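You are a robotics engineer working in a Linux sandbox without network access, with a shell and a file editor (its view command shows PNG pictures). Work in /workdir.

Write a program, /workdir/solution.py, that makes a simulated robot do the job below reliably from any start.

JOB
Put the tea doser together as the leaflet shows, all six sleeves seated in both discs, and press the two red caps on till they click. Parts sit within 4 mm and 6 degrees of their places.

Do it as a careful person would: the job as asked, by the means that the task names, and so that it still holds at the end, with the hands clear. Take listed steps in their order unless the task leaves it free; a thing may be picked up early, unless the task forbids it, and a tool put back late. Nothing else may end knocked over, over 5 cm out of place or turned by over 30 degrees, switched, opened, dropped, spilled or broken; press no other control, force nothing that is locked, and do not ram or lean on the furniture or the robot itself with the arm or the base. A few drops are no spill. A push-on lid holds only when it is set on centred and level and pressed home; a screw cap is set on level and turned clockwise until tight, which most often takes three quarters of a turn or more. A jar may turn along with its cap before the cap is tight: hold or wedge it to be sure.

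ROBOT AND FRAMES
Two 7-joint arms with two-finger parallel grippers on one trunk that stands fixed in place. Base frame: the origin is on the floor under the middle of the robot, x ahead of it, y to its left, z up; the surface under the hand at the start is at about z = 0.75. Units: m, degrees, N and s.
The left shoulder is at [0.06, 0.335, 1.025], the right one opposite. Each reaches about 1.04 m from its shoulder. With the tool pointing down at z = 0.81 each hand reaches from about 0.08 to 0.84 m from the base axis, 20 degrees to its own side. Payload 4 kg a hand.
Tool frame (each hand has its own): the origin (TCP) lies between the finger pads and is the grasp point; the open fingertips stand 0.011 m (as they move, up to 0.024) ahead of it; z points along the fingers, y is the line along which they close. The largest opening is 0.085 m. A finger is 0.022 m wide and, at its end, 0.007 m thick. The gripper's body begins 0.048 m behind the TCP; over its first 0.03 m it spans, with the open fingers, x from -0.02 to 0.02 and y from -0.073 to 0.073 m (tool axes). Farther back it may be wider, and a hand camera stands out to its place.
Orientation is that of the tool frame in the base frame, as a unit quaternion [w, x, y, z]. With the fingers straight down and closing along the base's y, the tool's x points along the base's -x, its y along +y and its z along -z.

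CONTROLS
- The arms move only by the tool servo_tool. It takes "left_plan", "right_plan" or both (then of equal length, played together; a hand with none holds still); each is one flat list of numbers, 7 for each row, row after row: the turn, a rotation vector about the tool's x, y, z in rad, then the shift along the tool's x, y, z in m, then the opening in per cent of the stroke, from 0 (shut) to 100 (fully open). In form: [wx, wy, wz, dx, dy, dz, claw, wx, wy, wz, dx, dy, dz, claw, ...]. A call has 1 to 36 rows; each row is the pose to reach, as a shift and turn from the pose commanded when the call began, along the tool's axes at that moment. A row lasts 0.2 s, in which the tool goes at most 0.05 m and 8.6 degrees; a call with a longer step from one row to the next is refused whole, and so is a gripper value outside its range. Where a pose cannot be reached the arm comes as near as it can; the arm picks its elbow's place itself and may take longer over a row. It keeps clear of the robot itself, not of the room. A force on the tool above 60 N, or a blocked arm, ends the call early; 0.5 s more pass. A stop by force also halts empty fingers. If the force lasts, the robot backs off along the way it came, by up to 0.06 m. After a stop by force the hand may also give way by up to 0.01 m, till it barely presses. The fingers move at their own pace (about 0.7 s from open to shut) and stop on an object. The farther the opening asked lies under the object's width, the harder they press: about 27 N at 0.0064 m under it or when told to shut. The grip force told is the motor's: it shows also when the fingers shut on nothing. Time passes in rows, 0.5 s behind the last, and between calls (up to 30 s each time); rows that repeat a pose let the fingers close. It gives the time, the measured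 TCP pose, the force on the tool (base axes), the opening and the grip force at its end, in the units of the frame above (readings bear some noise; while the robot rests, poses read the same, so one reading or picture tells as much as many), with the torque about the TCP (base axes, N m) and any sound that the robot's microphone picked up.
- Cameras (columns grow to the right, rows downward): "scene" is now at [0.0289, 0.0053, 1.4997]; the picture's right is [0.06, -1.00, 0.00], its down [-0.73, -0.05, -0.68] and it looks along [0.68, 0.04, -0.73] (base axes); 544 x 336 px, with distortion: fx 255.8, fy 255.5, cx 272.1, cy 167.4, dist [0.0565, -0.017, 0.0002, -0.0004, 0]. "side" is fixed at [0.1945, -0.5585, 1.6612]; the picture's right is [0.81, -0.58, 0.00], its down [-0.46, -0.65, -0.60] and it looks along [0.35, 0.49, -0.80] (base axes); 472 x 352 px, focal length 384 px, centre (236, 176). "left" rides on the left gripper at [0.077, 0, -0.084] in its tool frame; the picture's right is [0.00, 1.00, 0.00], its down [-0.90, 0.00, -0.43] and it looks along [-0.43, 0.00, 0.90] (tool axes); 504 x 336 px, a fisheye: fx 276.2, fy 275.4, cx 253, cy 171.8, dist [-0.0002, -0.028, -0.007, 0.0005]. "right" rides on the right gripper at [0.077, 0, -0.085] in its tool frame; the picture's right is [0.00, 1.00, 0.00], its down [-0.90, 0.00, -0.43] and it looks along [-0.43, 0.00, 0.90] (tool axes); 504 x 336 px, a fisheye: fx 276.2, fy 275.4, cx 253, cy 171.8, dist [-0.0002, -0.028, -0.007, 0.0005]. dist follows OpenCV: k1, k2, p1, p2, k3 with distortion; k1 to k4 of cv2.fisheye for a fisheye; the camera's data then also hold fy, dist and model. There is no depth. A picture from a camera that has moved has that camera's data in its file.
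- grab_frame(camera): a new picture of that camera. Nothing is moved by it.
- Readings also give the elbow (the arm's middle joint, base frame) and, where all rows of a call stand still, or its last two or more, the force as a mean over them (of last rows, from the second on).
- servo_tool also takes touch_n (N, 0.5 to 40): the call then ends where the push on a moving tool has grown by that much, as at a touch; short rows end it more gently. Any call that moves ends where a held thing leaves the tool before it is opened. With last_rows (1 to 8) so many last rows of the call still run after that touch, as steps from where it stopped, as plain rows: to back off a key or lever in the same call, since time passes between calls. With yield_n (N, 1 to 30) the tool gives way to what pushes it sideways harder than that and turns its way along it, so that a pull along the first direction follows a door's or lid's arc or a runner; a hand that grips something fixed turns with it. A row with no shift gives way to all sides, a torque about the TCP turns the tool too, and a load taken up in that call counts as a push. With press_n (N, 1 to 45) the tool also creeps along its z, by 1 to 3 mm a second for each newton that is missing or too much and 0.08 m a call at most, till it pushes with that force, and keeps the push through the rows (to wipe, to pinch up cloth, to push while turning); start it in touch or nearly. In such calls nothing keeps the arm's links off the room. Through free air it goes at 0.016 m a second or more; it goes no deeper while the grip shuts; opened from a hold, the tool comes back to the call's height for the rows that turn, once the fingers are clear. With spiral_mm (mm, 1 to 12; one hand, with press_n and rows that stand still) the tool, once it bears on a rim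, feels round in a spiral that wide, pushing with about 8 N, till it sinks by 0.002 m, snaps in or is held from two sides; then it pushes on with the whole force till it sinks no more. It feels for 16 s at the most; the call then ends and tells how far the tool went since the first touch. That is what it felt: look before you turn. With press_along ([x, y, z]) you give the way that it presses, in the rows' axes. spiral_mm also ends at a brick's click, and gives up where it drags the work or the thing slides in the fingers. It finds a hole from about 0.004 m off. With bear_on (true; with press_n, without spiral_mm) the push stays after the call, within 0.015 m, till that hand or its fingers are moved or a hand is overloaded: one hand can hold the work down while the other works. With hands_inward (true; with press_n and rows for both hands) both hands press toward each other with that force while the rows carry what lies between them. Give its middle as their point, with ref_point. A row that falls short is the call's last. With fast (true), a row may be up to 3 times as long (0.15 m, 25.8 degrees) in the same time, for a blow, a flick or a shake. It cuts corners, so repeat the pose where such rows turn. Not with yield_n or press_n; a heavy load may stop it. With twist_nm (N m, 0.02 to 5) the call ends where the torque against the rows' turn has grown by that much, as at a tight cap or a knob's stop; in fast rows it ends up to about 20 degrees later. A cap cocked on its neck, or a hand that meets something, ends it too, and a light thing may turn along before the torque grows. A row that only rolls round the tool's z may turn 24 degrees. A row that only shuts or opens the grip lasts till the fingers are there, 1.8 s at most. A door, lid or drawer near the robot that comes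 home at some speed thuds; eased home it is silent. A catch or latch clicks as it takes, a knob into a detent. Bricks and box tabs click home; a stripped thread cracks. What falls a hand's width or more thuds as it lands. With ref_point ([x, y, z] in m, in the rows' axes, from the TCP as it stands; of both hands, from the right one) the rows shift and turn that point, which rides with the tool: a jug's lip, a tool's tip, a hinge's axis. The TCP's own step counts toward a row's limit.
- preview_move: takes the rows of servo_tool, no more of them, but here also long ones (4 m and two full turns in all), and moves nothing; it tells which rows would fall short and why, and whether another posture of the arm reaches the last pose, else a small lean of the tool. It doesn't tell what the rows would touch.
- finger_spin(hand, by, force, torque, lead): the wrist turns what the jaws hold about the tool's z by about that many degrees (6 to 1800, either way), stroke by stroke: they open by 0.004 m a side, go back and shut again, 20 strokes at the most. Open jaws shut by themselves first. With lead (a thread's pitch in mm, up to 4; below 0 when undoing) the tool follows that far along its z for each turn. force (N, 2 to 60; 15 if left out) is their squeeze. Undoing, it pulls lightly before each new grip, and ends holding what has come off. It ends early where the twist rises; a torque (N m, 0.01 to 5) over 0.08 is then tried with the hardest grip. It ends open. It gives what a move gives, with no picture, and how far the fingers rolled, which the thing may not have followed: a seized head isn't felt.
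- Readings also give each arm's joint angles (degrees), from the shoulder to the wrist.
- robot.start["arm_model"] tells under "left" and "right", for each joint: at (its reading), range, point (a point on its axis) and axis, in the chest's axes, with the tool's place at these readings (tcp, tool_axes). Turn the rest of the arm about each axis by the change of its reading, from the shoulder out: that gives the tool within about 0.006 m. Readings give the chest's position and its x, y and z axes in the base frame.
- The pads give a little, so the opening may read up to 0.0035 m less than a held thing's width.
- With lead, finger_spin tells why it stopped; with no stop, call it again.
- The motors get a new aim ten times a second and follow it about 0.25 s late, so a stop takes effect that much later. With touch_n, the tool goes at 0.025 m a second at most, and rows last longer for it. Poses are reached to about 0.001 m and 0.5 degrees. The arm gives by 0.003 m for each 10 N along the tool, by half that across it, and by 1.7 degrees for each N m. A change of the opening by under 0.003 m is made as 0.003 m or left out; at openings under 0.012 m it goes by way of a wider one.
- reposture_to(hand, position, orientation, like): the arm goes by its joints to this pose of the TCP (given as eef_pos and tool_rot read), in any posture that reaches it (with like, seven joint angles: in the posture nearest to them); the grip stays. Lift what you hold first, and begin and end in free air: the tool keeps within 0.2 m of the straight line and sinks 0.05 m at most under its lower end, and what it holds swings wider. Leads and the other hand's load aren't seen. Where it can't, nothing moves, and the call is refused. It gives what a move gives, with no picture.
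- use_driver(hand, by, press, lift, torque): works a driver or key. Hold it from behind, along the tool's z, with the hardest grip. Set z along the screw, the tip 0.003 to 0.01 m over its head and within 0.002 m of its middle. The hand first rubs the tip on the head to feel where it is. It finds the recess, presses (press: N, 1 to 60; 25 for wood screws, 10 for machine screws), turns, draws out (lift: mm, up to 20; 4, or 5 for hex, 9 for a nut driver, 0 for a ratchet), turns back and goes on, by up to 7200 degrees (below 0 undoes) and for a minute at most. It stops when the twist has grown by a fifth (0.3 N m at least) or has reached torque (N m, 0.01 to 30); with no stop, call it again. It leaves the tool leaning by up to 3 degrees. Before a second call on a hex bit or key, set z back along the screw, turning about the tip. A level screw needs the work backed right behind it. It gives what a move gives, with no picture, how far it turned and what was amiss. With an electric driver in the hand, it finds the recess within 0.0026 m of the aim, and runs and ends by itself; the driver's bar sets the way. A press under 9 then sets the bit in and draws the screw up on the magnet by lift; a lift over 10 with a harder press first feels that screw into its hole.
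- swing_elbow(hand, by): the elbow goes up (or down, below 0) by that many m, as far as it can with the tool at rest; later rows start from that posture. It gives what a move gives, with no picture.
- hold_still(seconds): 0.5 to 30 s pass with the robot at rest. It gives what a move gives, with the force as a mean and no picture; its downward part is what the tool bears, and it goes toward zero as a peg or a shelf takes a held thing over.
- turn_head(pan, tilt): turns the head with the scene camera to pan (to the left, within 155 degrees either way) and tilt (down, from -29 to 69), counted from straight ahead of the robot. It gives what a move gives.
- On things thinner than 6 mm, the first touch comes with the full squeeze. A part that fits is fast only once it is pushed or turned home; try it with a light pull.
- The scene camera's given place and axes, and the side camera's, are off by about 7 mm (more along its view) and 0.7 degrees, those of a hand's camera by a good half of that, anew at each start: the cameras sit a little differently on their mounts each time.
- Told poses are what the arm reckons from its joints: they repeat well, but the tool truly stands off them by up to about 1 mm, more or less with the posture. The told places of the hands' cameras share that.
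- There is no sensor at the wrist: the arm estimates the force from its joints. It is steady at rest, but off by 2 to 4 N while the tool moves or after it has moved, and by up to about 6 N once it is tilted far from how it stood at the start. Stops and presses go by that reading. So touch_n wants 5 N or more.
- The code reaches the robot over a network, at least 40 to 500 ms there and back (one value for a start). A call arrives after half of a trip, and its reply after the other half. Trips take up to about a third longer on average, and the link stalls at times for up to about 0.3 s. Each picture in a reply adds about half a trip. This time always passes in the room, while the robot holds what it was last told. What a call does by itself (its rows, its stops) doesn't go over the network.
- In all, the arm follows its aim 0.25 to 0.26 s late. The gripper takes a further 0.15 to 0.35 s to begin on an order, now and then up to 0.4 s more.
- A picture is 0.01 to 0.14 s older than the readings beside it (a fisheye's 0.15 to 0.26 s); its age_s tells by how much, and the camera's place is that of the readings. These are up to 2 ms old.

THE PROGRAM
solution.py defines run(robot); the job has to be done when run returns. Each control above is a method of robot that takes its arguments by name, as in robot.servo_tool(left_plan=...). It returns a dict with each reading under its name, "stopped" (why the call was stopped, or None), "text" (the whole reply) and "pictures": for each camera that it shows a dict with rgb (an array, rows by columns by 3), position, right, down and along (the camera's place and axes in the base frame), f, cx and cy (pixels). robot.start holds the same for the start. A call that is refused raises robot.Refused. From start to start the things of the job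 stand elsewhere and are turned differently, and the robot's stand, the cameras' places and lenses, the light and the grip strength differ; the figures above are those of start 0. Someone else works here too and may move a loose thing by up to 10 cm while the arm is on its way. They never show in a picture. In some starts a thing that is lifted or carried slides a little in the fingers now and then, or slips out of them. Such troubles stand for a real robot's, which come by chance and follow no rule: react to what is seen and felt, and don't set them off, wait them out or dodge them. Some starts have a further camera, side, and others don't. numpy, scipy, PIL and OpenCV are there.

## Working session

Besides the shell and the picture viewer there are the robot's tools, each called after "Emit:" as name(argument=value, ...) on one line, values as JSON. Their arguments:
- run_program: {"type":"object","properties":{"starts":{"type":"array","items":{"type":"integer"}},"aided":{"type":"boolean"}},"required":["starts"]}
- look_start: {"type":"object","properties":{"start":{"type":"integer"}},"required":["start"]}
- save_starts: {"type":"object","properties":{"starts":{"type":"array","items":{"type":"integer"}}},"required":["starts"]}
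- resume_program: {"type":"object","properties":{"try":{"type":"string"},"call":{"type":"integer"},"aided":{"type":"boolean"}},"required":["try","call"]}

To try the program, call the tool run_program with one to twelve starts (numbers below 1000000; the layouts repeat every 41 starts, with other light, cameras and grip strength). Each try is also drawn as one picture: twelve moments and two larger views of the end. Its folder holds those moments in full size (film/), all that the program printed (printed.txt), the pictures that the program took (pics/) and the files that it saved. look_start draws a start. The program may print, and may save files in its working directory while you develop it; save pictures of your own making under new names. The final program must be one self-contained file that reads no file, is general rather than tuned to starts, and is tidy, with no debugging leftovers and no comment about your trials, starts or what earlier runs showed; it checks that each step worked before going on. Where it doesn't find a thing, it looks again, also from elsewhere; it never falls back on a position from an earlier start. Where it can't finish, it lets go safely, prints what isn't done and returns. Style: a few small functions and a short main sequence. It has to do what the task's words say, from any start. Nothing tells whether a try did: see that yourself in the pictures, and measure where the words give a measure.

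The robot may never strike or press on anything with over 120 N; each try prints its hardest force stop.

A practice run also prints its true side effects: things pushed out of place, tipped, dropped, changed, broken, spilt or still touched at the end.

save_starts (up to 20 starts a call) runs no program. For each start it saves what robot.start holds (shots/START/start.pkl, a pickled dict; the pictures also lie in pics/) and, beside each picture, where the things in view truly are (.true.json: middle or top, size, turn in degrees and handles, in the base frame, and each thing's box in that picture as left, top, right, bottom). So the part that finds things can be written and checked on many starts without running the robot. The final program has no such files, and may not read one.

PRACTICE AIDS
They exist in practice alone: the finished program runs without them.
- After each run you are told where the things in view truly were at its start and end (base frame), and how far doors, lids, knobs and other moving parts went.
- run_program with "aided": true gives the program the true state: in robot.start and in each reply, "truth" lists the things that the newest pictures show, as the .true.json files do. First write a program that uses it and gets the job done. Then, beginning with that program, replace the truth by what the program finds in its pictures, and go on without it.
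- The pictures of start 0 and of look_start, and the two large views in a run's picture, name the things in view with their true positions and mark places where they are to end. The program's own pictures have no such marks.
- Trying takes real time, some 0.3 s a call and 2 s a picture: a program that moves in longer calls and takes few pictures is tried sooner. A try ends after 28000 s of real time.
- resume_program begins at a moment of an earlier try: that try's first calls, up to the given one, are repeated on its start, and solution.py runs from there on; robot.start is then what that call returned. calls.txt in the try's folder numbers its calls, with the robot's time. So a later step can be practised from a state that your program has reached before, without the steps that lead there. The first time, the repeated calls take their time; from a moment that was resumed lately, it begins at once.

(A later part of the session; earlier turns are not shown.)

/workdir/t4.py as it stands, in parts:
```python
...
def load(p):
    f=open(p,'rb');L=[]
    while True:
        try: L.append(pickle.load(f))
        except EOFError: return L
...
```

Emit:
run_program(starts=[123,91,99,100,101,102,103,105,106,107,108,109], aided=true)

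```text
start 123: the program ran to its end; ended at 637 s after 336 calls; force stops 0; side effects: none; picture: runs/031_start123/film.png
truly, at the start (base frame, m): doser stand middle [0.656, 0.027, 0.844], turned 11.0 degrees; cup disc middle [0.615, 0.24, 0.769], turned -79.0 degrees; cover disc middle [0.626, 0.394, 0.768], turned -79.0 degrees; dosing sleeve middle [0.526, 0.447, 0.774], turned -94.0 degrees; dosing sleeve middle [0.522, 0.398, 0.774], turned -94.0 degrees; dosing sleeve middle [0.519, 0.349, 0.774], turned -94.0 degrees; dosing sleeve middle [0.515, 0.3, 0.774], turned -94.0 degrees; dosing sleeve middle [0.512, 0.251, 0.774], turned -94.0 degrees; dosing sleeve middle [0.509, 0.202, 0.774], turned -94.0 degrees; spacer middle [0.566, -0.284, 0.777], turned -93.0 degrees; hopper bridge middle [0.57, -0.191, 0.77], turned -93.0 degrees; hopper middle [0.681, -0.174, 0.803], turned -93.0 degrees; hopper lid middle [0.676, -0.284, 0.768], turned -93.0 degrees; catch beaker middle [0.671, -0.381, 0.778], turned -93.0 degrees; retaining cap middle [0.563, -0.334, 0.762], turned -93.0 degrees; retaining cap middle [0.561, -0.384, 0.762], turned -93.0 degrees
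truly, at the end (base frame, m): doser stand middle [0.656, 0.027, 0.844], turned 11.0 degrees; cup disc middle [0.641, 0.024, 0.859], turned -107.0 degrees; cover disc middle [0.641, 0.024, 0.896], turned -107.0 degrees; dosing sleeve middle [0.683, 0.033, 0.868], turned -118.0 degrees; dosing sleeve middle [0.67, -0.007, 0.868], turned -173.0 degrees; dosing sleeve middle [0.654, 0.065, 0.868], turned -168.0 degrees; dosing sleeve middle [0.629, -0.016, 0.868], turned -32.0 degrees; dosing sleeve middle [0.612, 0.055, 0.868], turned 178.0 degrees; dosing sleeve middle [0.601, 0.014, 0.868], turned -37.0 degrees; spacer middle [0.559, 0.008, 0.894], turned -86.0 degrees; hopper bridge middle [0.6, 0.015, 0.921], turned -169.0 degrees; hopper middle [0.6, 0.015, 0.942], turned -76.0 degrees; hopper lid middle [0.6, 0.016, 0.998], turned -67.0 degrees; catch beaker middle [0.74, 0.043, 0.786], turned -76.0 degrees; retaining cap middle [0.558, 0.008, 0.934], turned -73.0 degrees; retaining cap middle [0.641, 0.024, 0.934], turned -76.0 degrees
Trouble: the cup disc is not where it was
The tea doser is put together.

start 91: the program ran to its end; ended at 670 s after 316 calls; force stops 0; side effects: none; picture: runs/031_start91/film.png
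truly, at the start (base frame, m): doser stand middle [0.689, -0.021, 0.844], turned -2.0 degrees; cup disc middle [0.681, 0.182, 0.769], turned -72.0 degrees; cover disc middle [0.673, 0.336, 0.768], turned -72.0 degrees; dosing sleeve middle [0.567, 0.376, 0.774], turned -87.0 degrees; dosing sleeve middle [0.569, 0.327, 0.774], turned -87.0 degrees; dosing sleeve middle [0.572, 0.278, 0.774], turned -87.0 degrees; dosing sleeve middle [0.574, 0.229, 0.774], turned -87.0 degrees; dosing sleeve middle [0.577, 0.18, 0.774], turned -87.0 degrees; dosing sleeve middle [0.579, 0.132, 0.774], turned -87.0 degrees; spacer middle [0.609, -0.384, 0.777], turned -90.0 degrees; hopper bridge middle [0.609, -0.291, 0.77], turned -90.0 degrees; hopper middle [0.719, -0.268, 0.803], turned -90.0 degrees; hopper lid middle [0.719, -0.378, 0.768], turned -90.0 degrees; catch beaker middle [0.719, -0.476, 0.778], turned -90.0 degrees; retaining cap middle [0.609, -0.434, 0.762], turned -90.0 degrees; retaining cap middle [0.609, -0.484, 0.762], turned -90.0 degrees
truly, at the end (base frame, m): doser stand middle [0.689, -0.021, 0.844], turned -2.0 degrees; cup disc middle [0.673, -0.021, 0.859], turned -63.0 degrees; cover disc middle [0.673, -0.021, 0.896], turned -123.0 degrees; dosing sleeve middle [0.716, -0.023, 0.868], turned -105.0 degrees; dosing sleeve middle [0.693, -0.058, 0.868], turned -150.0 degrees; dosing sleeve middle [0.695, 0.014, 0.868], turned -154.0 degrees; dosing sleeve middle [0.65, -0.057, 0.868], turned -105.0 degrees; dosing sleeve middle [0.654, 0.017, 0.868], turned -70.0 degrees; dosing sleeve middle [0.631, -0.019, 0.868], turned -49.0 degrees; spacer middle [0.59, -0.017, 0.894], turned -57.0 degrees; hopper bridge middle [0.632, -0.019, 0.921],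 turned 179.0 degrees; hopper middle [0.631, -0.019, 0.942], turned -67.0 degrees; hopper lid middle [0.631, -0.019, 0.998], turned -57.0 degrees; catch beaker middle [0.775, -0.024, 0.786], turned -77.0 degrees; retaining cap middle [0.589, -0.017, 0.934], turned -37.0 degrees; retaining cap middle [0.673, -0.02, 0.934], turned -32.0 degrees
Trouble: the beaker is not where it was
The tea doser is put together.

start 99: the program ran to its end; ended at 555 s after 296 calls; force stops 0; side effects: none; picture: runs/031_start99/film.png
truly, at the start (base frame, m): doser stand middle [0.708, 0.042, 0.844], turned -93.0 degrees; cup disc middle [0.712, 0.282, 0.769], turned -76.0 degrees; cover disc middle [0.716, 0.436, 0.768], turned -76.0 degrees; dosing sleeve middle [0.613, 0.484, 0.774], turned -91.0 degrees; dosing sleeve middle [0.612, 0.435, 0.774], turned -91.0 degrees; dosing sleeve middle [0.611, 0.386, 0.774], turned -91.0 degrees; dosing sleeve middle [0.609, 0.337, 0.774], turned -91.0 degrees; dosing sleeve middle [0.608, 0.288, 0.774], turned -91.0 degrees; dosing sleeve middle [0.607, 0.239, 0.774], turned -91.0 degrees; spacer middle [0.622, -0.302, 0.777], turned -88.0 degrees; hopper bridge middle [0.618, -0.209, 0.77], turned -88.0 degrees; hopper middle [0.727, -0.182, 0.803], turned -88.0 degrees; hopper lid middle [0.732, -0.292, 0.768], turned -88.0 degrees; catch beaker middle [0.736, -0.389, 0.778], turned -88.0 degrees; retaining cap middle [0.624, -0.352, 0.762], turned -88.0 degrees; retaining cap middle [0.626, -0.402, 0.762], turned -88.0 degrees
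truly, at the end (base frame, m): doser stand middle [0.708, 0.042, 0.844], turned -93.0 degrees; cup disc middle [0.709, 0.058, 0.859], turned -91.0 degrees; cover disc middle [0.709, 0.058, 0.896], turned -92.0 degrees; dosing sleeve middle [0.708, 0.015, 0.868], turned -92.0 degrees; dosing sleeve middle [0.672, 0.037, 0.868], turned -93.0 degrees; dosing sleeve middle [0.745, 0.036, 0.868], turned -138.0 degrees; dosing sleeve middle [0.673, 0.08, 0.868], turned -94.0 degrees; dosing sleeve middle [0.745, 0.078, 0.868], turned 178.0 degrees; dosing sleeve middle [0.71, 0.1, 0.868], turned -168.0 degrees; spacer middle [0.713, 0.142, 0.894], turned -29.0 degrees; hopper bridge middle [0.711, 0.1, 0.921], turned -93.0 degrees; hopper middle [0.71, 0.099, 0.942], turned -71.0 degrees; hopper lid middle [0.71, 0.1, 0.998], turned -61.0 degrees; catch beaker middle [0.703, -0.042, 0.786], turned -6.0 degrees; retaining cap middle [0.713, 0.142, 0.934], turned -55.0 degrees; retaining cap middle [0.709, 0.058, 0.934], turned -61.0 degrees
The tea doser is put together.

start 100: the program ran to its end; ended at 704 s after 350 calls; force stops 0; side effects: none; picture: runs/031_start100/film.png
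truly, at the start (base frame, m): doser stand middle [0.685, -0.05, 0.844], turned 137.0 degrees; cup disc middle [0.73, 0.197, 0.769], turned -74.0 degrees; cover disc middle [0.727, 0.351, 0.768], turned -74.0 degrees; dosing sleeve middle [0.622, 0.394, 0.774], turned -89.0 degrees; dosing sleeve middle [0.623, 0.345, 0.774], turned -89.0 degrees; dosing sleeve middle [0.624, 0.296, 0.774], turned -89.0 degrees; dosing sleeve middle [0.625, 0.247, 0.774], turned -89.0 degrees; dosing sleeve middle [0.626, 0.198, 0.774], turned -89.0 degrees; dosing sleeve middle [0.627, 0.149, 0.774], turned -89.0 degrees; spacer middle [0.647, -0.404, 0.777], turned -92.0 degrees; hopper bridge middle [0.651, -0.311, 0.77], turned -92.0 degrees; hopper middle [0.761, -0.292, 0.803], turned -92.0 degrees; hopper lid middle [0.757, -0.402, 0.768], turned -92.0 degrees; catch beaker middle [0.754, -0.5, 0.778], turned -92.0 degrees; retaining cap middle [0.645, -0.454, 0.762], turned -92.0 degrees; retaining cap middle [0.643, -0.504, 0.762], turned -92.0 degrees
truly, at the end (base frame, m): doser stand middle [0.685, -0.05, 0.844], turned 137.0 degrees; cup disc middle [0.697, -0.061, 0.859], turned -161.0 degrees; cover disc middle [0.697, -0.06, 0.896], turned -102.0 degrees; dosing sleeve middle [0.689, -0.102, 0.868], turned -124.0 degrees; dosing sleeve middle [0.706, -0.019, 0.868], turned -170.0 degrees; dosing sleeve middle [0.737, -0.047, 0.868], turned 141.0 degrees; dosing sleeve middle [0.666, -0.032, 0.868], turned -176.0 degrees; dosing sleeve middle [0.729, -0.088, 0.868], turned 146.0 degrees; dosing sleeve middle [0.658, -0.074, 0.868], turned -150.0 degrees; spacer middle [0.758, -0.118, 0.894], turned -68.0 degrees; hopper bridge middle [0.728, -0.089, 0.921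], turned 137.0 degrees; hopper middle [0.727, -0.088, 0.942], turned -76.0 degrees; hopper lid middle [0.727, -0.088, 0.998], turned -65.0 degrees; catch beaker middle [0.624, 0.007, 0.786], turned -111.0 degrees; retaining cap middle [0.759, -0.118, 0.934], turned -59.0 degrees; retaining cap middle [0.697, -0.061, 0.934], turned -49.0 degrees
Trouble: the sleeve is not where it was
The tea doser is put together.

start 101: the program ran to its end; ended at 585 s after 300 calls; force stops 0; side effects: none; picture: runs/031_start101/film.png
truly, at the start (base frame, m): doser stand middle [0.649, 0.076, 0.844], turned 166.0 degrees; cup disc middle [0.67, 0.316, 0.769], turned -76.0 degrees; cover disc middle [0.673, 0.47, 0.768], turned -76.0 degrees; dosing sleeve middle [0.569, 0.518, 0.774], turned -91.0 degrees; dosing sleeve middle [0.568, 0.469, 0.774], turned -91.0 degrees; dosing sleeve middle [0.568, 0.42, 0.774], turned -91.0 degrees; dosing sleeve middle [0.567, 0.371, 0.774], turned -91.0 degrees; dosing sleeve middle [0.566, 0.322, 0.774], turned -91.0 degrees; dosing sleeve middle [0.565, 0.273, 0.774], turned -91.0 degrees; spacer middle [0.589, -0.216, 0.777], turned -101.0 degrees; hopper bridge middle [0.607, -0.125, 0.77], turned -101.0 degrees; hopper middle [0.72, -0.124, 0.803], turned -101.0 degrees; hopper lid middle [0.698, -0.232, 0.768], turned -101.0 degrees; catch beaker middle [0.678, -0.328, 0.778], turned -101.0 degrees; retaining cap middle [0.579, -0.265, 0.762], turned -101.0 degrees; retaining cap middle [0.569, -0.314, 0.762], turned -101.0 degrees
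truly, at the end (base frame, m): doser stand middle [0.649, 0.076, 0.844], turned 166.0 degrees; cup disc middle [0.665, 0.072, 0.859], turned -73.0 degrees; cover disc middle [0.664, 0.072, 0.896], turned -133.0 degrees; dosing sleeve middle [0.624, 0.081, 0.868], turned -149.0 degrees; dosing sleeve middle [0.653, 0.112, 0.868], turned -140.0 degrees; dosing sleeve middle [0.637, 0.041, 0.868], turned -91.0 degrees; dosing sleeve middle [0.694, 0.102, 0.868], turned -169.0 degrees; dosing sleeve middle [0.678, 0.031, 0.868], turned 0.0 degrees; dosing sleeve middle [0.706, 0.062, 0.868], turned -114.0 degrees; spacer middle [0.746, 0.053, 0.894], turned -70.0 degrees; hopper bridge middle [0.705, 0.063, 0.921], turned 167.0 degrees; hopper middle [0.704, 0.064, 0.942], turned -90.0 degrees; hopper lid middle [0.704, 0.063, 0.998], turned -80.0 degrees; catch beaker middle [0.567, 0.096, 0.786], turned -105.0 degrees; retaining cap middle [0.746, 0.053, 0.934], turned -110.0 degrees; retaining cap middle [0.665, 0.073, 0.934], turned -70.0 degrees
The tea doser is put together.

start 102: the program ran to its end; ended at 780 s after 368 calls; force stops 0; side effects: none; picture: runs/031_start102/film.png
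truly, at the start (base frame, m): doser stand middle [0.667, -0.054, 0.844], turned -85.0 degrees; cup disc middle [0.626, 0.186, 0.769], turned -70.0 degrees; cover disc middle [0.612, 0.34, 0.768], turned -70.0 degrees; dosing sleeve middle [0.504, 0.376, 0.774], turned -85.0 degrees; dosing sleeve middle [0.508, 0.327, 0.774], turned -85.0 degrees; dosing sleeve middle [0.513, 0.278, 0.774], turned -85.0 degrees; dosing sleeve middle [0.517, 0.229, 0.774], turned -85.0 degrees; dosing sleeve middle [0.522, 0.18, 0.774], turned -85.0 degrees; dosing sleeve middle [0.526, 0.132, 0.774], turned -85.0 degrees; spacer middle [0.559, -0.393, 0.777], turned -85.0 degrees; hopper bridge middle [0.552, -0.301, 0.77], turned -85.0 degrees; hopper middle [0.659, -0.269, 0.803], turned -85.0 degrees; hopper lid middle [0.668, -0.378, 0.768], turned -85.0 degrees; catch beaker middle [0.676, -0.476, 0.778], turned -85.0 degrees; retaining cap middle [0.563, -0.443, 0.762], turned -85.0 degrees; retaining cap middle [0.567, -0.493, 0.762], turned -85.0 degrees
truly, at the end (base frame, m): doser stand middle [0.667, -0.054, 0.844], turned -85.0 degrees; cup disc middle [0.666, -0.039, 0.859], turned -83.0 degrees; cover disc middle [0.666, -0.039, 0.896], turned -85.0 degrees; dosing sleeve middle [0.671, -0.081, 0.868], turned -13.0 degrees; dosing sleeve middle [0.632, -0.064, 0.868], turned -18.0 degrees; dosing sleeve middle [0.705, -0.056, 0.868], turned -76.0 degrees; dosing sleeve middle [0.627, -0.022, 0.868], turned -59.0 degrees; dosing sleeve middle [0.7, -0.014, 0.868], turned -118.0 degrees; dosing sleeve middle [0.661, 0.003, 0.868], turned -118.0 degrees; spacer middle [0.658, 0.045, 0.894], turned -49.0 degrees; hopper bridge middle [0.662, 0.004, 0.921], turned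 -85.0 degrees; hopper middle [0.662, 0.003, 0.942], turned -60.0 degrees; hopper lid middle [0.662, 0.002, 0.998], turned -50.0 degrees; catch beaker middle [0.674, -0.138, 0.786], turned 14.0 degrees; retaining cap middle [0.658, 0.045, 0.934], turned -50.0 degrees; retaining cap middle [0.665, -0.038, 0.934], turned -49.0 degrees
Trouble: the sleeve is not between the fingers
Trouble: the left arm was held up: stopped in row 6 (left hand): the held thing left the tool; the commanded pose is now the measured one
Trouble: the right arm was held up: it fell short
The tea doser is put together.

start 103: the program ran to its end; ended at 672 s after 323 calls; force stops 0; side effects: none; picture: runs/031_start103/film.png
truly, at the start (base frame, m): doser stand middle [0.741, -0.048, 0.844], turned -83.0 degrees; cup disc middle [0.725, 0.204, 0.769], turned -69.0 degrees; cover disc middle [0.71, 0.358, 0.768], turned -69.0 degrees; dosing sleeve middle [0.602, 0.393, 0.774], turned -84.0 degrees; dosing sleeve middle [0.607, 0.344, 0.774], turned -84.0 degrees; dosing sleeve middle [0.612, 0.295, 0.774], turned -84.0 degrees; dosing sleeve middle [0.617, 0.246, 0.774], turned -84.0 degrees; dosing sleeve middle [0.622, 0.198, 0.774], turned -84.0 degrees; dosing sleeve middle [0.626, 0.149, 0.774], turned -84.0 degrees; spacer middle [0.619, -0.399, 0.777], turned -92.0 degrees; hopper bridge middle [0.621, -0.306, 0.77], turned -92.0 degrees; hopper middle [0.732, -0.287, 0.803], turned -92.0 degrees; hopper lid middle [0.729, -0.397, 0.768], turned -92.0 degrees; catch beaker middle [0.726, -0.495, 0.778], turned -92.0 degrees; retaining cap middle [0.617, -0.449, 0.762], turned -92.0 degrees; retaining cap middle [0.616, -0.499, 0.762], turned -92.0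 degrees
truly, at the end (base frame, m): doser stand middle [0.741, -0.048, 0.844], turned -83.0 degrees; cup disc middle [0.739, -0.032, 0.859], turned -143.0 degrees; cover disc middle [0.739, -0.032, 0.896], turned -83.0 degrees; dosing sleeve middle [0.745, -0.073, 0.868], turned -107.0 degrees; dosing sleeve middle [0.706, -0.058, 0.868], turned 175.0 degrees; dosing sleeve middle [0.701, -0.016, 0.868], turned -155.0 degrees; dosing sleeve middle [0.734, 0.01, 0.868], turned -153.0 degrees; dosing sleeve middle [0.778, -0.047, 0.868], turned -161.0 degrees; dosing sleeve middle [0.772, -0.006, 0.868], turned -152.0 degrees; spacer middle [0.729, 0.051, 0.894], turned -60.0 degrees; hopper bridge middle [0.734, 0.01, 0.921], turned -83.0 degrees; hopper middle [0.735, 0.009, 0.942], turned -70.0 degrees; hopper lid middle [0.735, 0.009, 0.998], turned -60.0 degrees; catch beaker middle [0.752, -0.132, 0.786], turned 0.0 degrees; retaining cap middle [0.729, 0.051, 0.934], turned -55.0 degrees; retaining cap middle [0.739, -0.032, 0.934], turned -65.0 degrees
The tea doser is put together.

start 105: the program ran to its end; ended at 679 s after 361 calls; force stops 0; side effects: none; picture: runs/031_start105/film.png
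truly, at the start (base frame, m): doser stand middle [0.675, 0.082, 0.844], turned -174.0 degrees; cup disc middle [0.676, 0.294, 0.769], turned -77.0 degrees; cover disc middle [0.682, 0.448, 0.768], turned -77.0 degrees; dosing sleeve middle [0.58, 0.498, 0.774], turned -92.0 degrees; dosing sleeve middle [0.578, 0.449, 0.774], turned -92.0 degrees; dosing sleeve middle [0.576, 0.4, 0.774], turned -92.0 degrees; dosing sleeve middle [0.574, 0.351, 0.774], turned -92.0 degrees; dosing sleeve middle [0.572, 0.302, 0.774], turned -92.0 degrees; dosing sleeve middle [0.57, 0.253, 0.774], turned -92.0 degrees; spacer middle [0.583, -0.223, 0.777], turned -99.0 degrees; hopper bridge middle [0.598, -0.131, 0.77], turned -99.0 degrees; hopper middle [0.71, -0.126, 0.803], turned -99.0 degrees; hopper lid middle [0.693, -0.234, 0.768], turned -99.0 degrees; catch beaker middle [0.678, -0.331, 0.778], turned -99.0 degrees; retaining cap middle [0.575, -0.272, 0.762], turned -99.0 degrees; retaining cap middle [0.568, -0.322, 0.762], turned -99.0 degrees
truly, at the end (base frame, m): doser stand middle [0.675, 0.082, 0.844], turned -174.0 degrees; cup disc middle [0.691, 0.083, 0.859], turned -112.0 degrees; cover disc middle [0.69, 0.083, 0.896], turned -111.0 degrees; dosing sleeve middle [0.65, 0.077, 0.868], turned -123.0 degrees; dosing sleeve middle [0.664, 0.117, 0.868], turned -120.0 degrees; dosing sleeve middle [0.676, 0.044, 0.868], turned -88.0 degrees; dosing sleeve middle [0.706, 0.123, 0.868], turned -160.0 degrees; dosing sleeve middle [0.717, 0.05, 0.868], turned -139.0 degrees; dosing sleeve middle [0.732, 0.09, 0.868], turned -95.0 degrees; spacer middle [0.774, 0.094, 0.894], turned -124.0 degrees; hopper bridge middle [0.733, 0.089, 0.921], turned -173.0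 degrees; hopper middle [0.733, 0.089, 0.942], turned -88.0 degrees; hopper lid middle [0.733, 0.089, 0.998], turned -77.0 degrees; catch beaker middle [0.591, 0.073, 0.786], turned -83.0 degrees; retaining cap middle [0.774, 0.093, 0.934], turned -117.0 degrees; retaining cap middle [0.691, 0.084, 0.934], turned -33.0 degrees
Trouble: the stand is not where it was
Trouble: the stand is not where it was
The tea doser is put together.

start 106: the program ran to its end; ended at 605 s after 317 calls; force stops 0; side effects: none; picture: runs/031_start106/film.png
truly, at the start (base frame, m): doser stand middle [0.652, 0.017, 0.844], turned 4.0 degrees; cup disc middle [0.624, 0.204, 0.769], turned -75.0 degrees; cover disc middle [0.625, 0.358, 0.768], turned -75.0 degrees; dosing sleeve middle [0.521, 0.404, 0.774], turned -90.0 degrees; dosing sleeve middle [0.521, 0.355, 0.774], turned -90.0 degrees; dosing sleeve middle [0.52, 0.306, 0.774], turned -90.0 degrees; dosing sleeve middle [0.52, 0.257, 0.774], turned -90.0 degrees; dosing sleeve middle [0.52, 0.208, 0.774], turned -90.0 degrees; dosing sleeve middle [0.519, 0.159, 0.774], turned -90.0 degrees; spacer middle [0.549, -0.249, 0.777], turned -94.0 degrees; hopper bridge middle [0.556, -0.156, 0.77], turned -94.0 degrees; hopper middle [0.668, -0.142, 0.803], turned -94.0 degrees; hopper lid middle [0.66, -0.251, 0.768], turned -94.0 degrees; catch beaker middle [0.652, -0.349, 0.778], turned -94.0 degrees; retaining cap middle [0.546, -0.299, 0.762], turned -94.0 degrees; retaining cap middle [0.542, -0.349, 0.762], turned -94.0 degrees
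truly, at the end (base frame, m): doser stand middle [0.652, 0.017, 0.844], turned 4.0 degrees; cup disc middle [0.636, 0.016, 0.859], turned -56.0 degrees; cover disc middle [0.636, 0.016, 0.896], turned -116.0 degrees; dosing sleeve middle [0.679, 0.019, 0.868], turned -122.0 degrees; dosing sleeve middle [0.659, -0.02, 0.868], turned -141.0 degrees; dosing sleeve middle [0.655, 0.053, 0.868], turned -126.0 degrees; dosing sleeve middle [0.618, -0.023, 0.868], turned -43.0 degrees; dosing sleeve middle [0.612, 0.051, 0.868], turned -128.0 degrees; dosing sleeve middle [0.594, 0.013, 0.868], turned -46.0 degrees; spacer middle [0.551, 0.01, 0.894], turned -62.0 degrees; hopper bridge middle [0.594, 0.013, 0.921], turned -177.0 degrees; hopper middle [0.594, 0.013, 0.942], turned -81.0 degrees; hopper lid middle [0.594, 0.012, 0.998], turned -71.0 degrees; catch beaker middle [0.736, 0.022, 0.786], turned -92.0 degrees; retaining cap middle [0.552, 0.01, 0.934], turned -56.0 degrees; retaining cap middle [0.636, 0.016, 0.934], turned -86.0 degrees
Trouble: the beaker is not between the fingers
The tea doser is put together.

start 107: the program ran to its end; ended at 780 s after 373 calls; force stops 0; side effects: none; picture: runs/031_start107/film.png
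truly, at the start (base frame, m): doser stand middle [0.699, 0.069, 0.844], turned -12.0 degrees; cup disc middle [0.722, 0.262, 0.769], turned -73.0 degrees; cover disc middle [0.716, 0.416, 0.768], turned -73.0 degrees; dosing sleeve middle [0.611, 0.457, 0.774], turned -88.0 degrees; dosing sleeve middle [0.612, 0.408, 0.774], turned -88.0 degrees; dosing sleeve middle [0.614, 0.359, 0.774], turned -88.0 degrees; dosing sleeve middle [0.616, 0.31, 0.774], turned -88.0 degrees; dosing sleeve middle [0.618, 0.261, 0.774], turned -88.0 degrees; dosing sleeve middle [0.62, 0.212, 0.774], turned -88.0 degrees; spacer middle [0.637, -0.293, 0.777], turned -87.0 degrees; hopper bridge middle [0.632, -0.2, 0.77], turned -87.0 degrees; hopper middle [0.74, -0.171, 0.803], turned -87.0 degrees; hopper lid middle [0.747, -0.28, 0.768], turned -87.0 degrees; catch beaker middle [0.753, -0.378, 0.778], turned -87.0 degrees; retaining cap middle [0.64, -0.343, 0.762], turned -87.0 degrees; retaining cap middle [0.643, -0.393, 0.762], turned -87.0 degrees
truly, at the end (base frame, m): doser stand middle [0.683, -0.01, 0.844], turned -19.0 degrees; cup disc middle [0.669, -0.005, 0.859], turned -81.0 degrees; cover disc middle [0.668, -0.005, 0.896], turned -81.0 degrees; dosing sleeve middle [0.708, -0.019, 0.868], turned -139.0 degrees; dosing sleeve middle [0.675, -0.046, 0.868], turned -168.0 degrees; dosing sleeve middle [0.702, 0.022, 0.868], turned -170.0 degrees; dosing sleeve middle [0.637, -0.032, 0.868], turned -94.0 degrees; dosing sleeve middle [0.662, 0.037, 0.868], turned -144.0 degrees; dosing sleeve middle [0.629, 0.011, 0.868], turned -68.0 degrees; spacer middle [0.589, 0.023, 0.894], turned -71.0 degrees; hopper bridge middle [0.629, 0.009, 0.921], turned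 161.0 degrees; hopper middle [0.629, 0.01, 0.942], turned -71.0 degrees; hopper lid middle [0.629, 0.009, 0.998], turned -57.0 degrees; catch beaker middle [0.764, -0.038, 0.786], turned -91.0 degrees; retaining cap middle [0.589, 0.023, 0.934], turned -56.0 degrees; retaining cap middle [0.668, -0.005, 0.934], turned -54.0 degrees
Trouble: the lid is not where it was
The tea doser is put together.

start 108: the program ran to its end; ended at 654 s after 321 calls; force stops 0; side effects: none; picture: runs/031_start108/film.png
truly, at the start (base frame, m): doser stand middle [0.736, 0.05, 0.844], turned -89.0 degrees; cup disc middle [0.704, 0.281, 0.769], turned -75.0 degrees; cover disc middle [0.704, 0.435, 0.768], turned -75.0 degrees; dosing sleeve middle [0.599, 0.48, 0.774], turned -90.0 degrees; dosing sleeve middle [0.6, 0.431, 0.774], turned -90.0 degrees; dosing sleeve middle [0.6, 0.382, 0.774], turned -90.0 degrees; dosing sleeve middle [0.6, 0.333, 0.774], turned -90.0 degrees; dosing sleeve middle [0.6, 0.284, 0.774], turned -90.0 degrees; dosing sleeve middle [0.601, 0.235, 0.774], turned -90.0 degrees; spacer middle [0.625, -0.279, 0.777], turned -90.0 degrees; hopper bridge middle [0.625, -0.186, 0.77], turned -90.0 degrees; hopper middle [0.735, -0.163, 0.803], turned -90.0 degrees; hopper lid middle [0.735, -0.273, 0.768], turned -90.0 degrees; catch beaker middle [0.735, -0.371, 0.778], turned -90.0 degrees; retaining cap middle [0.625, -0.329, 0.762], turned -90.0 degrees; retaining cap middle [0.625, -0.379, 0.762], turned -90.0 degrees
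truly, at the end (base frame, m): doser stand middle [0.737, 0.05, 0.844], turned -89.0 degrees; cup disc middle [0.736, 0.066, 0.859], turned -88.0 degrees; cover disc middle [0.735, 0.066, 0.896], turned -88.0 degrees; dosing sleeve middle [0.737, 0.023, 0.868], turned -88.0 degrees; dosing sleeve middle [0.773, 0.045, 0.868], turned -124.0 degrees; dosing sleeve middle [0.7, 0.043, 0.868], turned -93.0 degrees; dosing sleeve middle [0.699, 0.086, 0.868], turned -94.0 degrees; dosing sleeve middle [0.771, 0.088, 0.868], turned -174.0 degrees; dosing sleeve middle [0.734, 0.108, 0.868], turned -109.0 degrees; spacer middle [0.735, 0.15, 0.894], turned -39.0 degrees; hopper bridge middle [0.735, 0.108, 0.921], turned -90.0 degrees; hopper middle [0.735, 0.108, 0.942], turned -73.0 degrees; hopper lid middle [0.735, 0.108, 0.998], turned -64.0 degrees; catch beaker middle [0.739, -0.035, 0.786], turned -15.0 degrees; retaining cap middle [0.734, 0.15, 0.934], turned -41.0 degrees; retaining cap middle [0.736, 0.066, 0.934], turned -58.0 degrees
Trouble: the beaker is not where it was
The tea doser is put together.

start 109: the program ran to its end; ended at 745 s after 325 calls; force stops 0; side effects: none; picture: runs/031_start109/film.png
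truly, at the start (base frame, m): doser stand middle [0.712, -0.056, 0.844], turned -92.0 degrees; cup disc middle [0.728, 0.194, 0.769], turned -72.0 degrees; cover disc middle [0.721, 0.348, 0.768], turned -72.0 degrees; dosing sleeve middle [0.615, 0.388, 0.774], turned -87.0 degrees; dosing sleeve middle [0.617, 0.339, 0.774], turned -87.0 degrees; dosing sleeve middle [0.62, 0.29, 0.774], turned -87.0 degrees; dosing sleeve middle [0.622, 0.241, 0.774], turned -87.0 degrees; dosing sleeve middle [0.624, 0.192, 0.774], turned -87.0 degrees; dosing sleeve middle [0.626, 0.143, 0.774], turned -87.0 degrees; spacer middle [0.617, -0.405, 0.777], turned -87.0 degrees; hopper bridge middle [0.612, -0.312, 0.77], turned -87.0 degrees; hopper middle [0.721, -0.284, 0.803], turned -87.0 degrees; hopper lid middle [0.726, -0.394, 0.768], turned -87.0 degrees; catch beaker middle [0.731, -0.492, 0.778], turned -87.0 degrees; retaining cap middle [0.619, -0.455, 0.762], turned -87.0 degrees; retaining cap middle [0.622, -0.505, 0.762], turned -87.0 degrees
truly, at the end (base frame, m): doser stand middle [0.712, -0.056, 0.844], turned -92.0 degrees; cup disc middle [0.713, -0.04, 0.859], turned -152.0 degrees; cover disc middle [0.72, 0.347, 0.768], turned -73.0 degrees; dosing sleeve middle [0.676, -0.06, 0.868], turned -124.0 degrees; dosing sleeve middle [0.678, -0.018, 0.868], turned -155.0 degrees; dosing sleeve middle [0.715, 0.003, 0.868], turned -151.0 degrees; dosing sleeve middle [0.749, -0.061, 0.868], turned 127.0 degrees; dosing sleeve middle [0.738, 0.159, 0.767], turned 5.0 degrees; dosing sleeve middle [0.75, -0.019, 0.868], turned -159.0 degrees; spacer middle [0.617, -0.405, 0.777], turned -87.0 degrees; hopper bridge middle [0.612, -0.312, 0.77], turned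 -87.0 degrees; hopper middle [0.721, -0.284, 0.803], turned -87.0 degrees; hopper lid middle [0.726, -0.394, 0.768], turned -87.0 degrees; catch beaker middle [0.708, -0.14, 0.786], turned 5.0 degrees; retaining cap middle [0.619, -0.455, 0.762], turned -87.0 degrees; retaining cap middle [0.622, -0.505, 0.762], turned -87.0 degrees
Trouble: the left arm was held up: stopped in row 4 (left hand): the held thing left the tool; the commanded pose is now the measured one
Trouble: the left arm was held up: stopped in row 5 (left hand): the held thing left the tool; the commanded pose is now the measured one
Trouble: the left arm was held up: stopped in row 6 (left hand): the held thing left the tool; the commanded pose is now the measured one
Trouble: the sleeve is not where it was
Trouble: the left arm was held up: stopped in row 4 (left hand): the held thing left the tool; the commanded pose is now the measured one
Trouble: the left arm was held up: it fell short
Trouble: the sleeve is not where it was
Trouble: the left arm was held up: it fell short
Trouble: the sleeve is not where it was
Trouble: the left arm was held up: stopped in row 5 (left hand): the held thing left the tool; the commanded pose is now the measured one
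Not done: sleeve, cover disc, spacer, bridge, cap, cap, hopper, lid
```

```bash
cd /workdir; L=runs/031_start109/log.txt; grep -n -E 'TROUBLE|STEP|CRANK|STAND UP|found|missing' $L | cut -c1-200; python - <<'E'
import pickle
f=open('/workdir/runs/031_start109/rec.pkl','rb');n=0;G=[]
try:
    while True:
        name,kw,r=pickle.load(f)
        if 'left_grasp_force' in r and r['left_grasp_force']>3: G.append((n,round(r['left_grasp_force'])))
        n+=1
except EOFError: pass
print(G[::6])
E
```

```text
13:   found [('stan', 710, -38, -92), ('lid', 725, -391, 0), ('hopp', 720, -282, 0), ('beak', 731, -489, 0), ('brid', 611, -310, 93), ('cap', 618, -453, 0), ('cap', 621, -504, 0), ('spac', 616, -403, 
14:STEP beaker tilt 25 headings -15 78
59:   found [('stan', 713, -40, -92), ('cove', 721, 348, 48), ('cup ', 729, 194, 48), ('slee', 617, 340, 0), ('slee', 620, 291, 0), ('slee', 622, 241, 0), ('slee', 625, 193, 0), ('slee', 627, 143, 0),
60:STEP cup disc tilt 35 headings -2 -22
86:STEP sleeve tilt 55 headings 10 -2
118:STEP sleeve tilt 35 headings 10 -72
127:TROUBLE the left arm was held up: stopped in row 4 (left hand): the held thing left the tool; the commanded pose is now the measured one
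142:   found [('stan', 713, -40, -92), ('cove', 721, 348, 48), ('slee', 619, 291, 0), ('slee', 617, 340, 0), ('slee', 615, 389, 0), ('slee', 624, 195, 0), ('slee', 622, 241, 0)]
143:STEP sleeve tilt 30 headings -55 -77
151:TROUBLE the left arm was held up: stopped in row 5 (left hand): the held thing left the tool; the commanded pose is now the measured one
167:   missing ['sleeve']
174:   found [('stan', 712, -40, -92), ('cove', 721, 348, 48), ('slee', 620, 290, 0), ('slee', 617, 339, 0), ('slee', 615, 388, 0), ('slee', 622, 241, 0), ('slee_', 619, 162, 48)]
178:STEP sleeve tilt 30 headings 10 -77
210:STEP sleeve tilt 25 headings 10 3
243:STEP sleeve tilt 30 headings 10 3
276:STEP sleeve tilt 35 headings -15 8
310:CRANK -61 6 tilt 25 heading -11 11.4
319:STAND UP [629. 174. 785.] 48 to [729. 194. 756.] -12
332:TROUBLE the left arm was held up: stopped in row 6 (left hand): the held thing left the tool; the commanded pose is now the measured one
334:STEP sleeve tilt 40 headings -12 8
338:TROUBLE the sleeve is not where it was
351:   found [('stan', 712, -40, -92), ('cove', 721, 348, 48), ('slee', 668, 222, 0)]
352:STEP sleeve tilt 40 headings -10 8
360:TROUBLE the left arm was held up: stopped in row 4 (left hand): the held thing left the tool; the commanded pose is now the measured one
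375:   found [('stan', 713, -40, -92), ('cove', 721, 348, 48), ('slee_', 630, 241, 155)]
379:STAND UP [645. 234. 785.] -25 to [729. 194. 756.] -12
386:TROUBLE the left arm was held up: it fell short
390:STEP sleeve tilt 40 headings -12 8
394:TROUBLE the sleeve is not where it was
407:   found [('stan', 713, -40, -92), ('cove', 721, 348, 48), ('slee_', 612, 238, 157)]
411:STAND UP [627. 231. 785.] -23 to [729. 194. 756.] -12
418:TROUBLE the left arm was held up: it fell short
422:STEP sleeve tilt 40 headings -12 8
427:TROUBLE the sleeve is not where it was
440:   found [('stan', 712, -40, -92), ('cove', 720, 348, 48), ('slee_', 607, 239, 157)]
444:STAND UP [622. 232. 785.] -23 to [729. 194. 756.] -12
459:STEP sleeve tilt 40 headings -12 8
468:TROUBLE the left arm was held up: stopped in row 5 (left hand): the held thing left the tool; the commanded pose is now the measured one
[(49, 32), (65, 36), (75, 36), (139, 36), (155, 36), (171, 36), (187, 36), (197, 36), (259, 35), (287, 35)]
```

View /workdir/runs/031_start109/film.png

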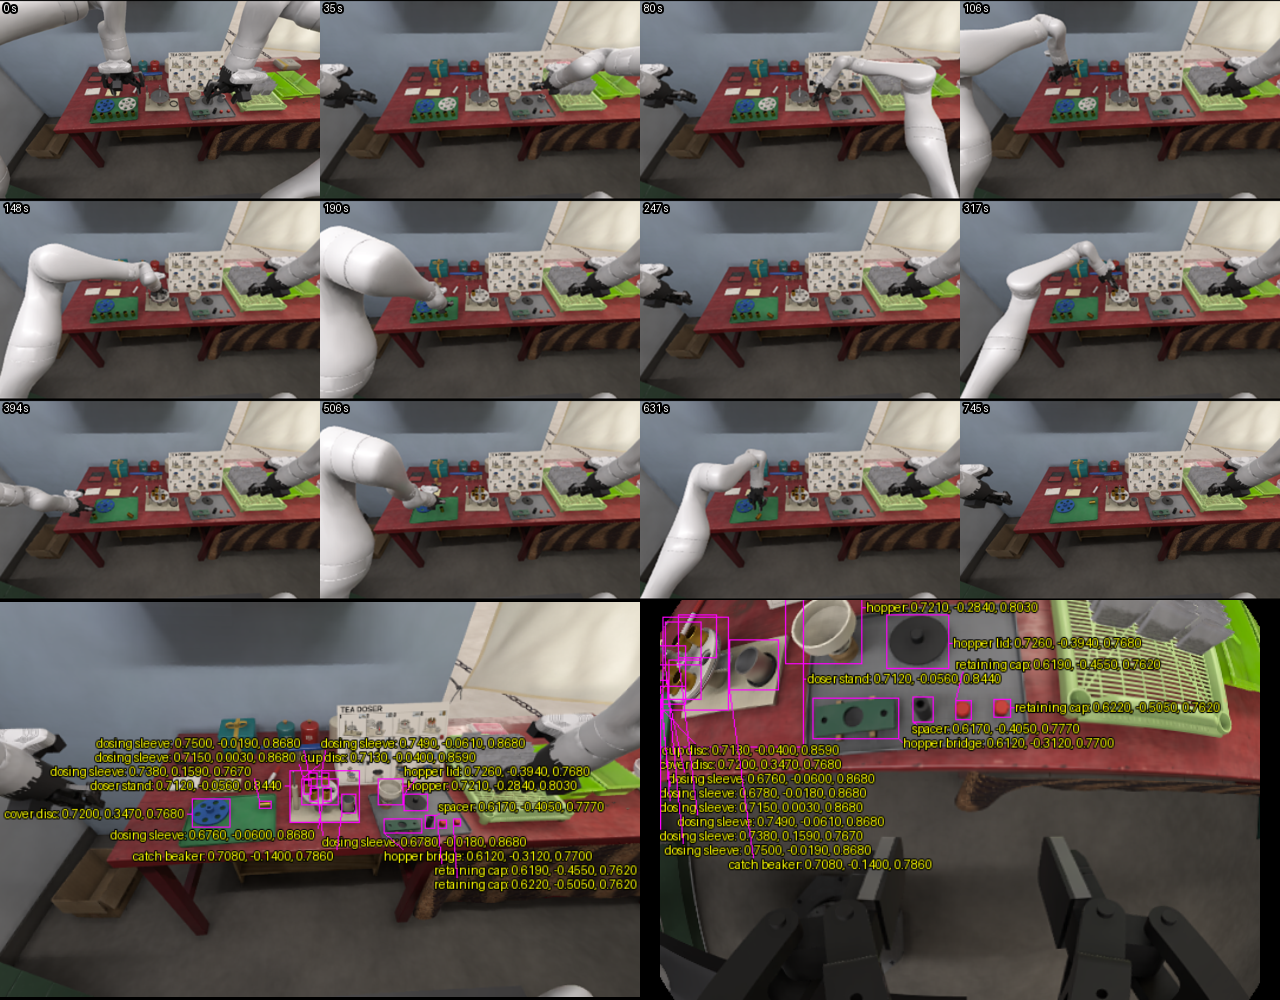

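```bash
cd /workdir && L=runs/031_start109/log.txt; (sed -n '118,130p;143,154p;319,340p;379,395p;444,468p' $L) | grep -v '\[pic' | sed -e 's/      servo left//' -e 's/miss \[[^]]*\]//' | cut -c1-250
```

```text
STEP sleeve tilt 35 headings 10 -72
 13 {} at [617.5 192.1 858.4]  F [-0.8  0.   1.7] open 37.6  t=189.8  
 3 {} at [617.9 192.  843.1]  F [-1.2 -1.3  1.6] open 37.6  t=191.2  
 9 {'touch_n': 10} at [617.7 192.  802.9]  F [-1.8  0.2  3.2] open 37.6  t=193.7  
 4 {} at [617.6 192.1 803.4]  F [-1.3 -0.4  1.7] open 25.6  t=195.7  
      TRUTH dosing sleeve (0.624, 0.193, 0.774) -87.0 0 [0.754, 0.794]
 21 {} at [617.7 192.6 934.9]  F [ 0.2 -0.1  0.1] open 17.3 STOP stopped in row 4 (left hand): the held thing left the tool; the commanded pose is now the measured one t=197.3 ['stopped in row 4 (left hand): the held thing left the tool; the commande
TROUBLE the left arm was held up: stopped in row 4 (left hand): the held thing left the tool; the commanded pose is now the measured one
 4 {} at [617.7 192.5 935. ]  F [-0.2 -0.6  0.6] open 30.1  t=198.9  
 15 {} at [ 470.   460.5 1071.1]  F [ 0.4 -1.1  1.3] open 30.1  t=202.5  
 1 {} at [ 470.2  460.3 1069.7]  F [-0.3 -0.1 -0.1] open 30.1  t=206.3  
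STEP sleeve tilt 30 headings -55 -77
 14 {} at [619.7 199.7 858.6]  F [-0.9  0.   1.4] open 38.1  t=234.7  
 3 {} at [620.4 199.6 843.5]  F [0.  0.9 2.1] open 38.1  t=236.1  
 9 {'touch_n': 10} at [620.4 199.8 803.3]  F [-0.7 -0.8  2.8] open 38.1  t=238.5  
 4 {} at [620.3 199.9 803.5]  F [-1.  -0.8  2.4] open 25.3  t=240.5  
 15 {} at [620.4 200.4 944. ]  F [-0.5  0.   0.5] open 19.2 STOP stopped in row 5 (left hand): the held thing left the tool; the commanded pose is now the measured one t=242.2 ['stopped in row 5 (left hand): the held thing left the tool; the commande
TROUBLE the left arm was held up: stopped in row 5 (left hand): the held thing left the tool; the commanded pose is now the measured one
 4 {} at [620.6 200.7 944.1]  F [ 0.4 -1.8  0.7] open 32.3  t=243.8  
 14 {} at [ 470.5  460.1 1070.6]  F [ 0.1 -0.4  0.8] open 32.3  t=247.2  
 1 {} at [ 470.   460.1 1070. ]  F [-0.5 -1.   0.7] open 32.3  t=250.9  
STAND UP [629. 174. 785.] 48 to [729. 194. 756.] -12
 31 {} at [630.3 174.6 839.8]  F [-0.3 -0.4  0.4] open 35.5  t=451.7  
      TRUTH cup disc (0.713, -0.04, 0.859) -152.0 0 [0.844, 0.874]
      TRUTH dosing sleeve (0.676, -0.06, 0.868) -124.0 0 [0.848, 0.888]
      TRUTH dosing sleeve (0.678, -0.018, 0.868) -155.0 0 [0.848, 0.888]
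      TRUTH dosing sleeve (0.715, 0.003, 0.868) -151.0 0 [0.848, 0.888]
      TRUTH dosing sleeve (0.749, -0.061, 0.868) 127.0 0 [0.848, 0.888]
      TRUTH dosing sleeve (0.75, -0.019, 0.868) -159.0 0 [0.848, 0.888]
 3 {} at [628.4 173.9 825. ]  F [1.  2.  3.3] open 35.5  t=453.1  
 9 {'touch_n': 10} at [628.3 173.9 785.2]  F [1.5 1.3 1.3] open 35.5  t=455.5  
 4 {} at [628.6 173.9 785.4]  F [1.9 1.4 1.4] open 25.6  t=457.5  
 31 {} at [628.4 173.9 947.4]  F [0.6 0.8 0.2] open 19.2 STOP stopped in row 6 (left hand): the held thing left the tool; the commanded pose is now the measured one t=459.2 ['stopped in row 6 (left hand): the held thing left the tool; the commanded p
TROUBLE the left arm was held up: stopped in row 6 (left hand): the held thing left the tool; the commanded pose is now the measured one
 4 {} at [628.5 173.9 947.7]  F [1.3 1.  0. ] open 32.3  t=461.0  
STEP sleeve tilt 40 headings -12 8
 22 {} at [726.1 194.2 857.3]  F [-1.4 -2.   0.2] open 38.4  t=467.8  
      TRUTH dosing sleeve (0.667, 0.223, 0.774) -169.0 0 [0.754, 0.794]
TROUBLE the sleeve is not where it was
 18 {} at [ 470.3  460.2 1070. ]  F [-0.5  0.1  2.4] open 38.4  t=472.3  
 1 {} at [ 470.1  460.1 1070.2]  F [-0.7 -0.6  0.6] open 38.4  t=476.1  
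STAND UP [645. 234. 785.] -25 to [729. 194. 756.] -12
 19 {} at [644.7 233.8 839.8]  F [2.1 0.  0. ] open 34.7  t=558.9  
 3 {} at [644.  234.  825.6]  F [1.5 3.1 0. ] open 34.7  t=560.3  
 9 {'touch_n': 10} at [644.  234.2 784.9]  F [1.9 2.5 1.6] open 34.7  t=562.7  
 4 {} at [643.9 234.  785. ]  F [1.4 0.9 0.9] open 25.9  t=564.7  
 29 {} at [627.3 237.4 989.2]  F [1.5 1.8 0.1] open 25.9  t=566.7 ['left hand out of reach, approached as far as the arm can: row 7 (row 7: joint 6 at its end (1 is at the shoulder); short by 0.023 m and 0.0 degrees)'] 
TROUBLE the left arm was held up: it fell short
 36 {'touch_n': 7} at [628.  236.9 808.6]  F [ 1.7 -2.3  0.4] open 25.9  t=574.5  
 12 {'touch_n': 7} at [628.7 236.9 785. ]  F [2.5 0.6 1.5] open 25.6 TOUCH t=576.7 ["stopped in row 7 (left hand): the force on the tool changed by as much as was asked; the commanded pose now lies on the row's line, as far along as the tool got"] {'
 4 {} at [628.7 236.9 785.1]  F [2.8 0.9 1.1] open 38.7  t=578.5  
STEP sleeve tilt 40 headings -12 8
 23 {} at [725.2 193.9 857.6]  F [-1.2 -0.7  2.3] open 38.7  t=585.1  
      TRUTH dosing sleeve (0.612, 0.237, 0.767) 66.0 90 [0.753, 0.781]
TROUBLE the sleeve is not where it was
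 18 {} at [ 469.5  460.4 1069.5]  F [ 0.  -0.8  2.2] open 38.7  t=589.5  
STAND UP [622. 232. 785.] -23 to [729. 194. 756.] -12
 18 {} at [622.  232.8 840.5]  F [2.3 0.9 1.4] open 34.7  t=702.9  
 3 {} at [622.2 232.5 825.1]  F [-0.2  0.9  1.7] open 34.7  t=704.3  
 9 {'touch_n': 10} at [622.4 232.4 785.2]  F [1.3 1.7 1.9] open 34.7  t=706.8  
 4 {} at [622.3 232.2 785.4]  F [2.7 0.1 2.9] open 25.3  t=708.6  
 29 {} at [717.8 196.1 829.5]  F [-1.9 -2.4  1.1] open 25.3  t=715.2  
      TRUTH dosing sleeve (0.732, 0.193, 0.81) 4.0 170 [0.787, 0.832]
   firm 0.93 [-0.5  0.2 -0.   0.  -0.1  0. ]
   held [-0.5  0.2 -0.   0.  -0.1  0. ]
 3 {} at [723.3 195.4 825.6]  F [-2.7 -1.2  1.2] open 25.3  t=716.7  
 21 {'touch_n': 10} at [723.4 195.3 795.6]  F [-3.  -0.8  2.7] open 25.3 TOUCH t=720.8 ["stopped in row 17 (left hand): the force on the tool changed by as much as was asked; the commanded pose now lies on the row's line, as far along as the tool got
   down 0 [ 6.1  0.4  1.9  0.1 -0.5  0.2]
 4 {} at [723.2 195.3 795.3]  F [-1.6 -0.1  2.1] open 38.4  t=722.6  
STEP sleeve tilt 40 headings -12 8
 17 {} at [726.1 194.9 856.7]  F [-0.8 -1.5  1. ] open 38.4  t=728.0  
      TRUTH dosing sleeve (0.734, 0.193, 0.774) 4.0 180 [0.754, 0.794]
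 3 {} at [727.7 195.3 842. ]  F [-1.6 -0.1  0.9] open 38.4  t=729.4  
 9 {'touch_n': 10} at [727.6 195.  801.9]  F [-0.9  0.6  2.3] open 38.4  t=731.9  
 4 {} at [727.6 195.1 801.6]  F [-1.2  0.4  2.5] open 25.3  t=734.5  
 18 {} at [727.7 195.  950.7]  F [-0.6 -0.7  2.3] open 19.2 STOP stopped in row 5 (left hand): the held thing left the tool; the commanded pose is now the measured one t=736.1 ['stopped in row 5 (left hand): the held thing left the tool; the commande
TROUBLE the left arm was held up: stopped in row 5 (left hand): the held thing left the tool; the commanded pose is now the measured one
```

```bash
cd /workdir && for s in 105 102; do L=runs/031_start$s/log.txt; echo == $s; grep -n -E 'TROUBLE|STEP|STAND UP|found|TRUTH doser' $L | cut -c1-130 | grep -B1 -A2 TROUBLE; done; echo; echo "all slips:"; for L in runs/*/log.txt; do awk -v f=$L '/^STEP/{k=$2} /^STAND UP/{k="standup"} /^TROUBLE.*(left the tool|slipped out)/{printf "%s:%s ", substr(f,6,length(f)-13), k}' $L; done
```

```text
== 105
315:STEP spacer tilt 40 headings 50 31
333:TROUBLE the stand is not where it was
355:   found [('stan', 693, 85, -174), ('lid', 694, -233, 0), ('hopp', 712, -126, 0), ('brid', 600, -131, 81), ('cap', 577, -273, 
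356:STEP spacer tilt 40 headings 50 31
382:TROUBLE the stand is not where it was
405:   found [('stan', 693, 85, -174), ('lid', 695, -234, 0), ('hopp', 712, -126, 0), ('brid', 600, -131, 81), ('cap', 577, -274, 
406:STEP spacer tilt 40 headings 50 31
== 102
148:STEP sleeve tilt 20 headings -45 7
155:TROUBLE the sleeve is not between the fingers
169:   found [('stan', 667, -40, -85), ('cove', 613, 340, 50), ('slee', 509, 327, 0), ('slee', 514, 278, 0), ('slee', 534, 172, 0)
170:STEP sleeve tilt 20 headings -20 7
--
301:STEP cover disc tilt 30 headings -15 -28
309:TROUBLE the left arm was held up: stopped in row 6 (left hand): the held thing left the tool; the commanded pose is now the me
324:   found [('stan', 667, -40, -85), ('cove', 611, 344, 47)]
325:STEP cover disc tilt 25 headings -13 -23
--
404:STEP cap tilt 20 headings -10 25
427:TROUBLE the right arm was held up: it fell short
462:   found [('stan', 666, -39, -85), ('lid', 668, -378, 0), ('hopp', 660, -270, 0), ('cap', 567, -493, 0)]
471:STEP cap tilt 25 headings -15 20

all slips:
020_start7:lid 022_start9:sleeve 025_start2:beaker 029_start42:cover 029_start42:lid 029_start45:cup 029_start46:bridge 030_start84:cover 030_start94:beaker 030_start95:cover 031_start102:cover 031_start109:sleeve 031_start109:sleeve 031_start109:standup 031_start109:sleeve 031_start109:sleeve 
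```

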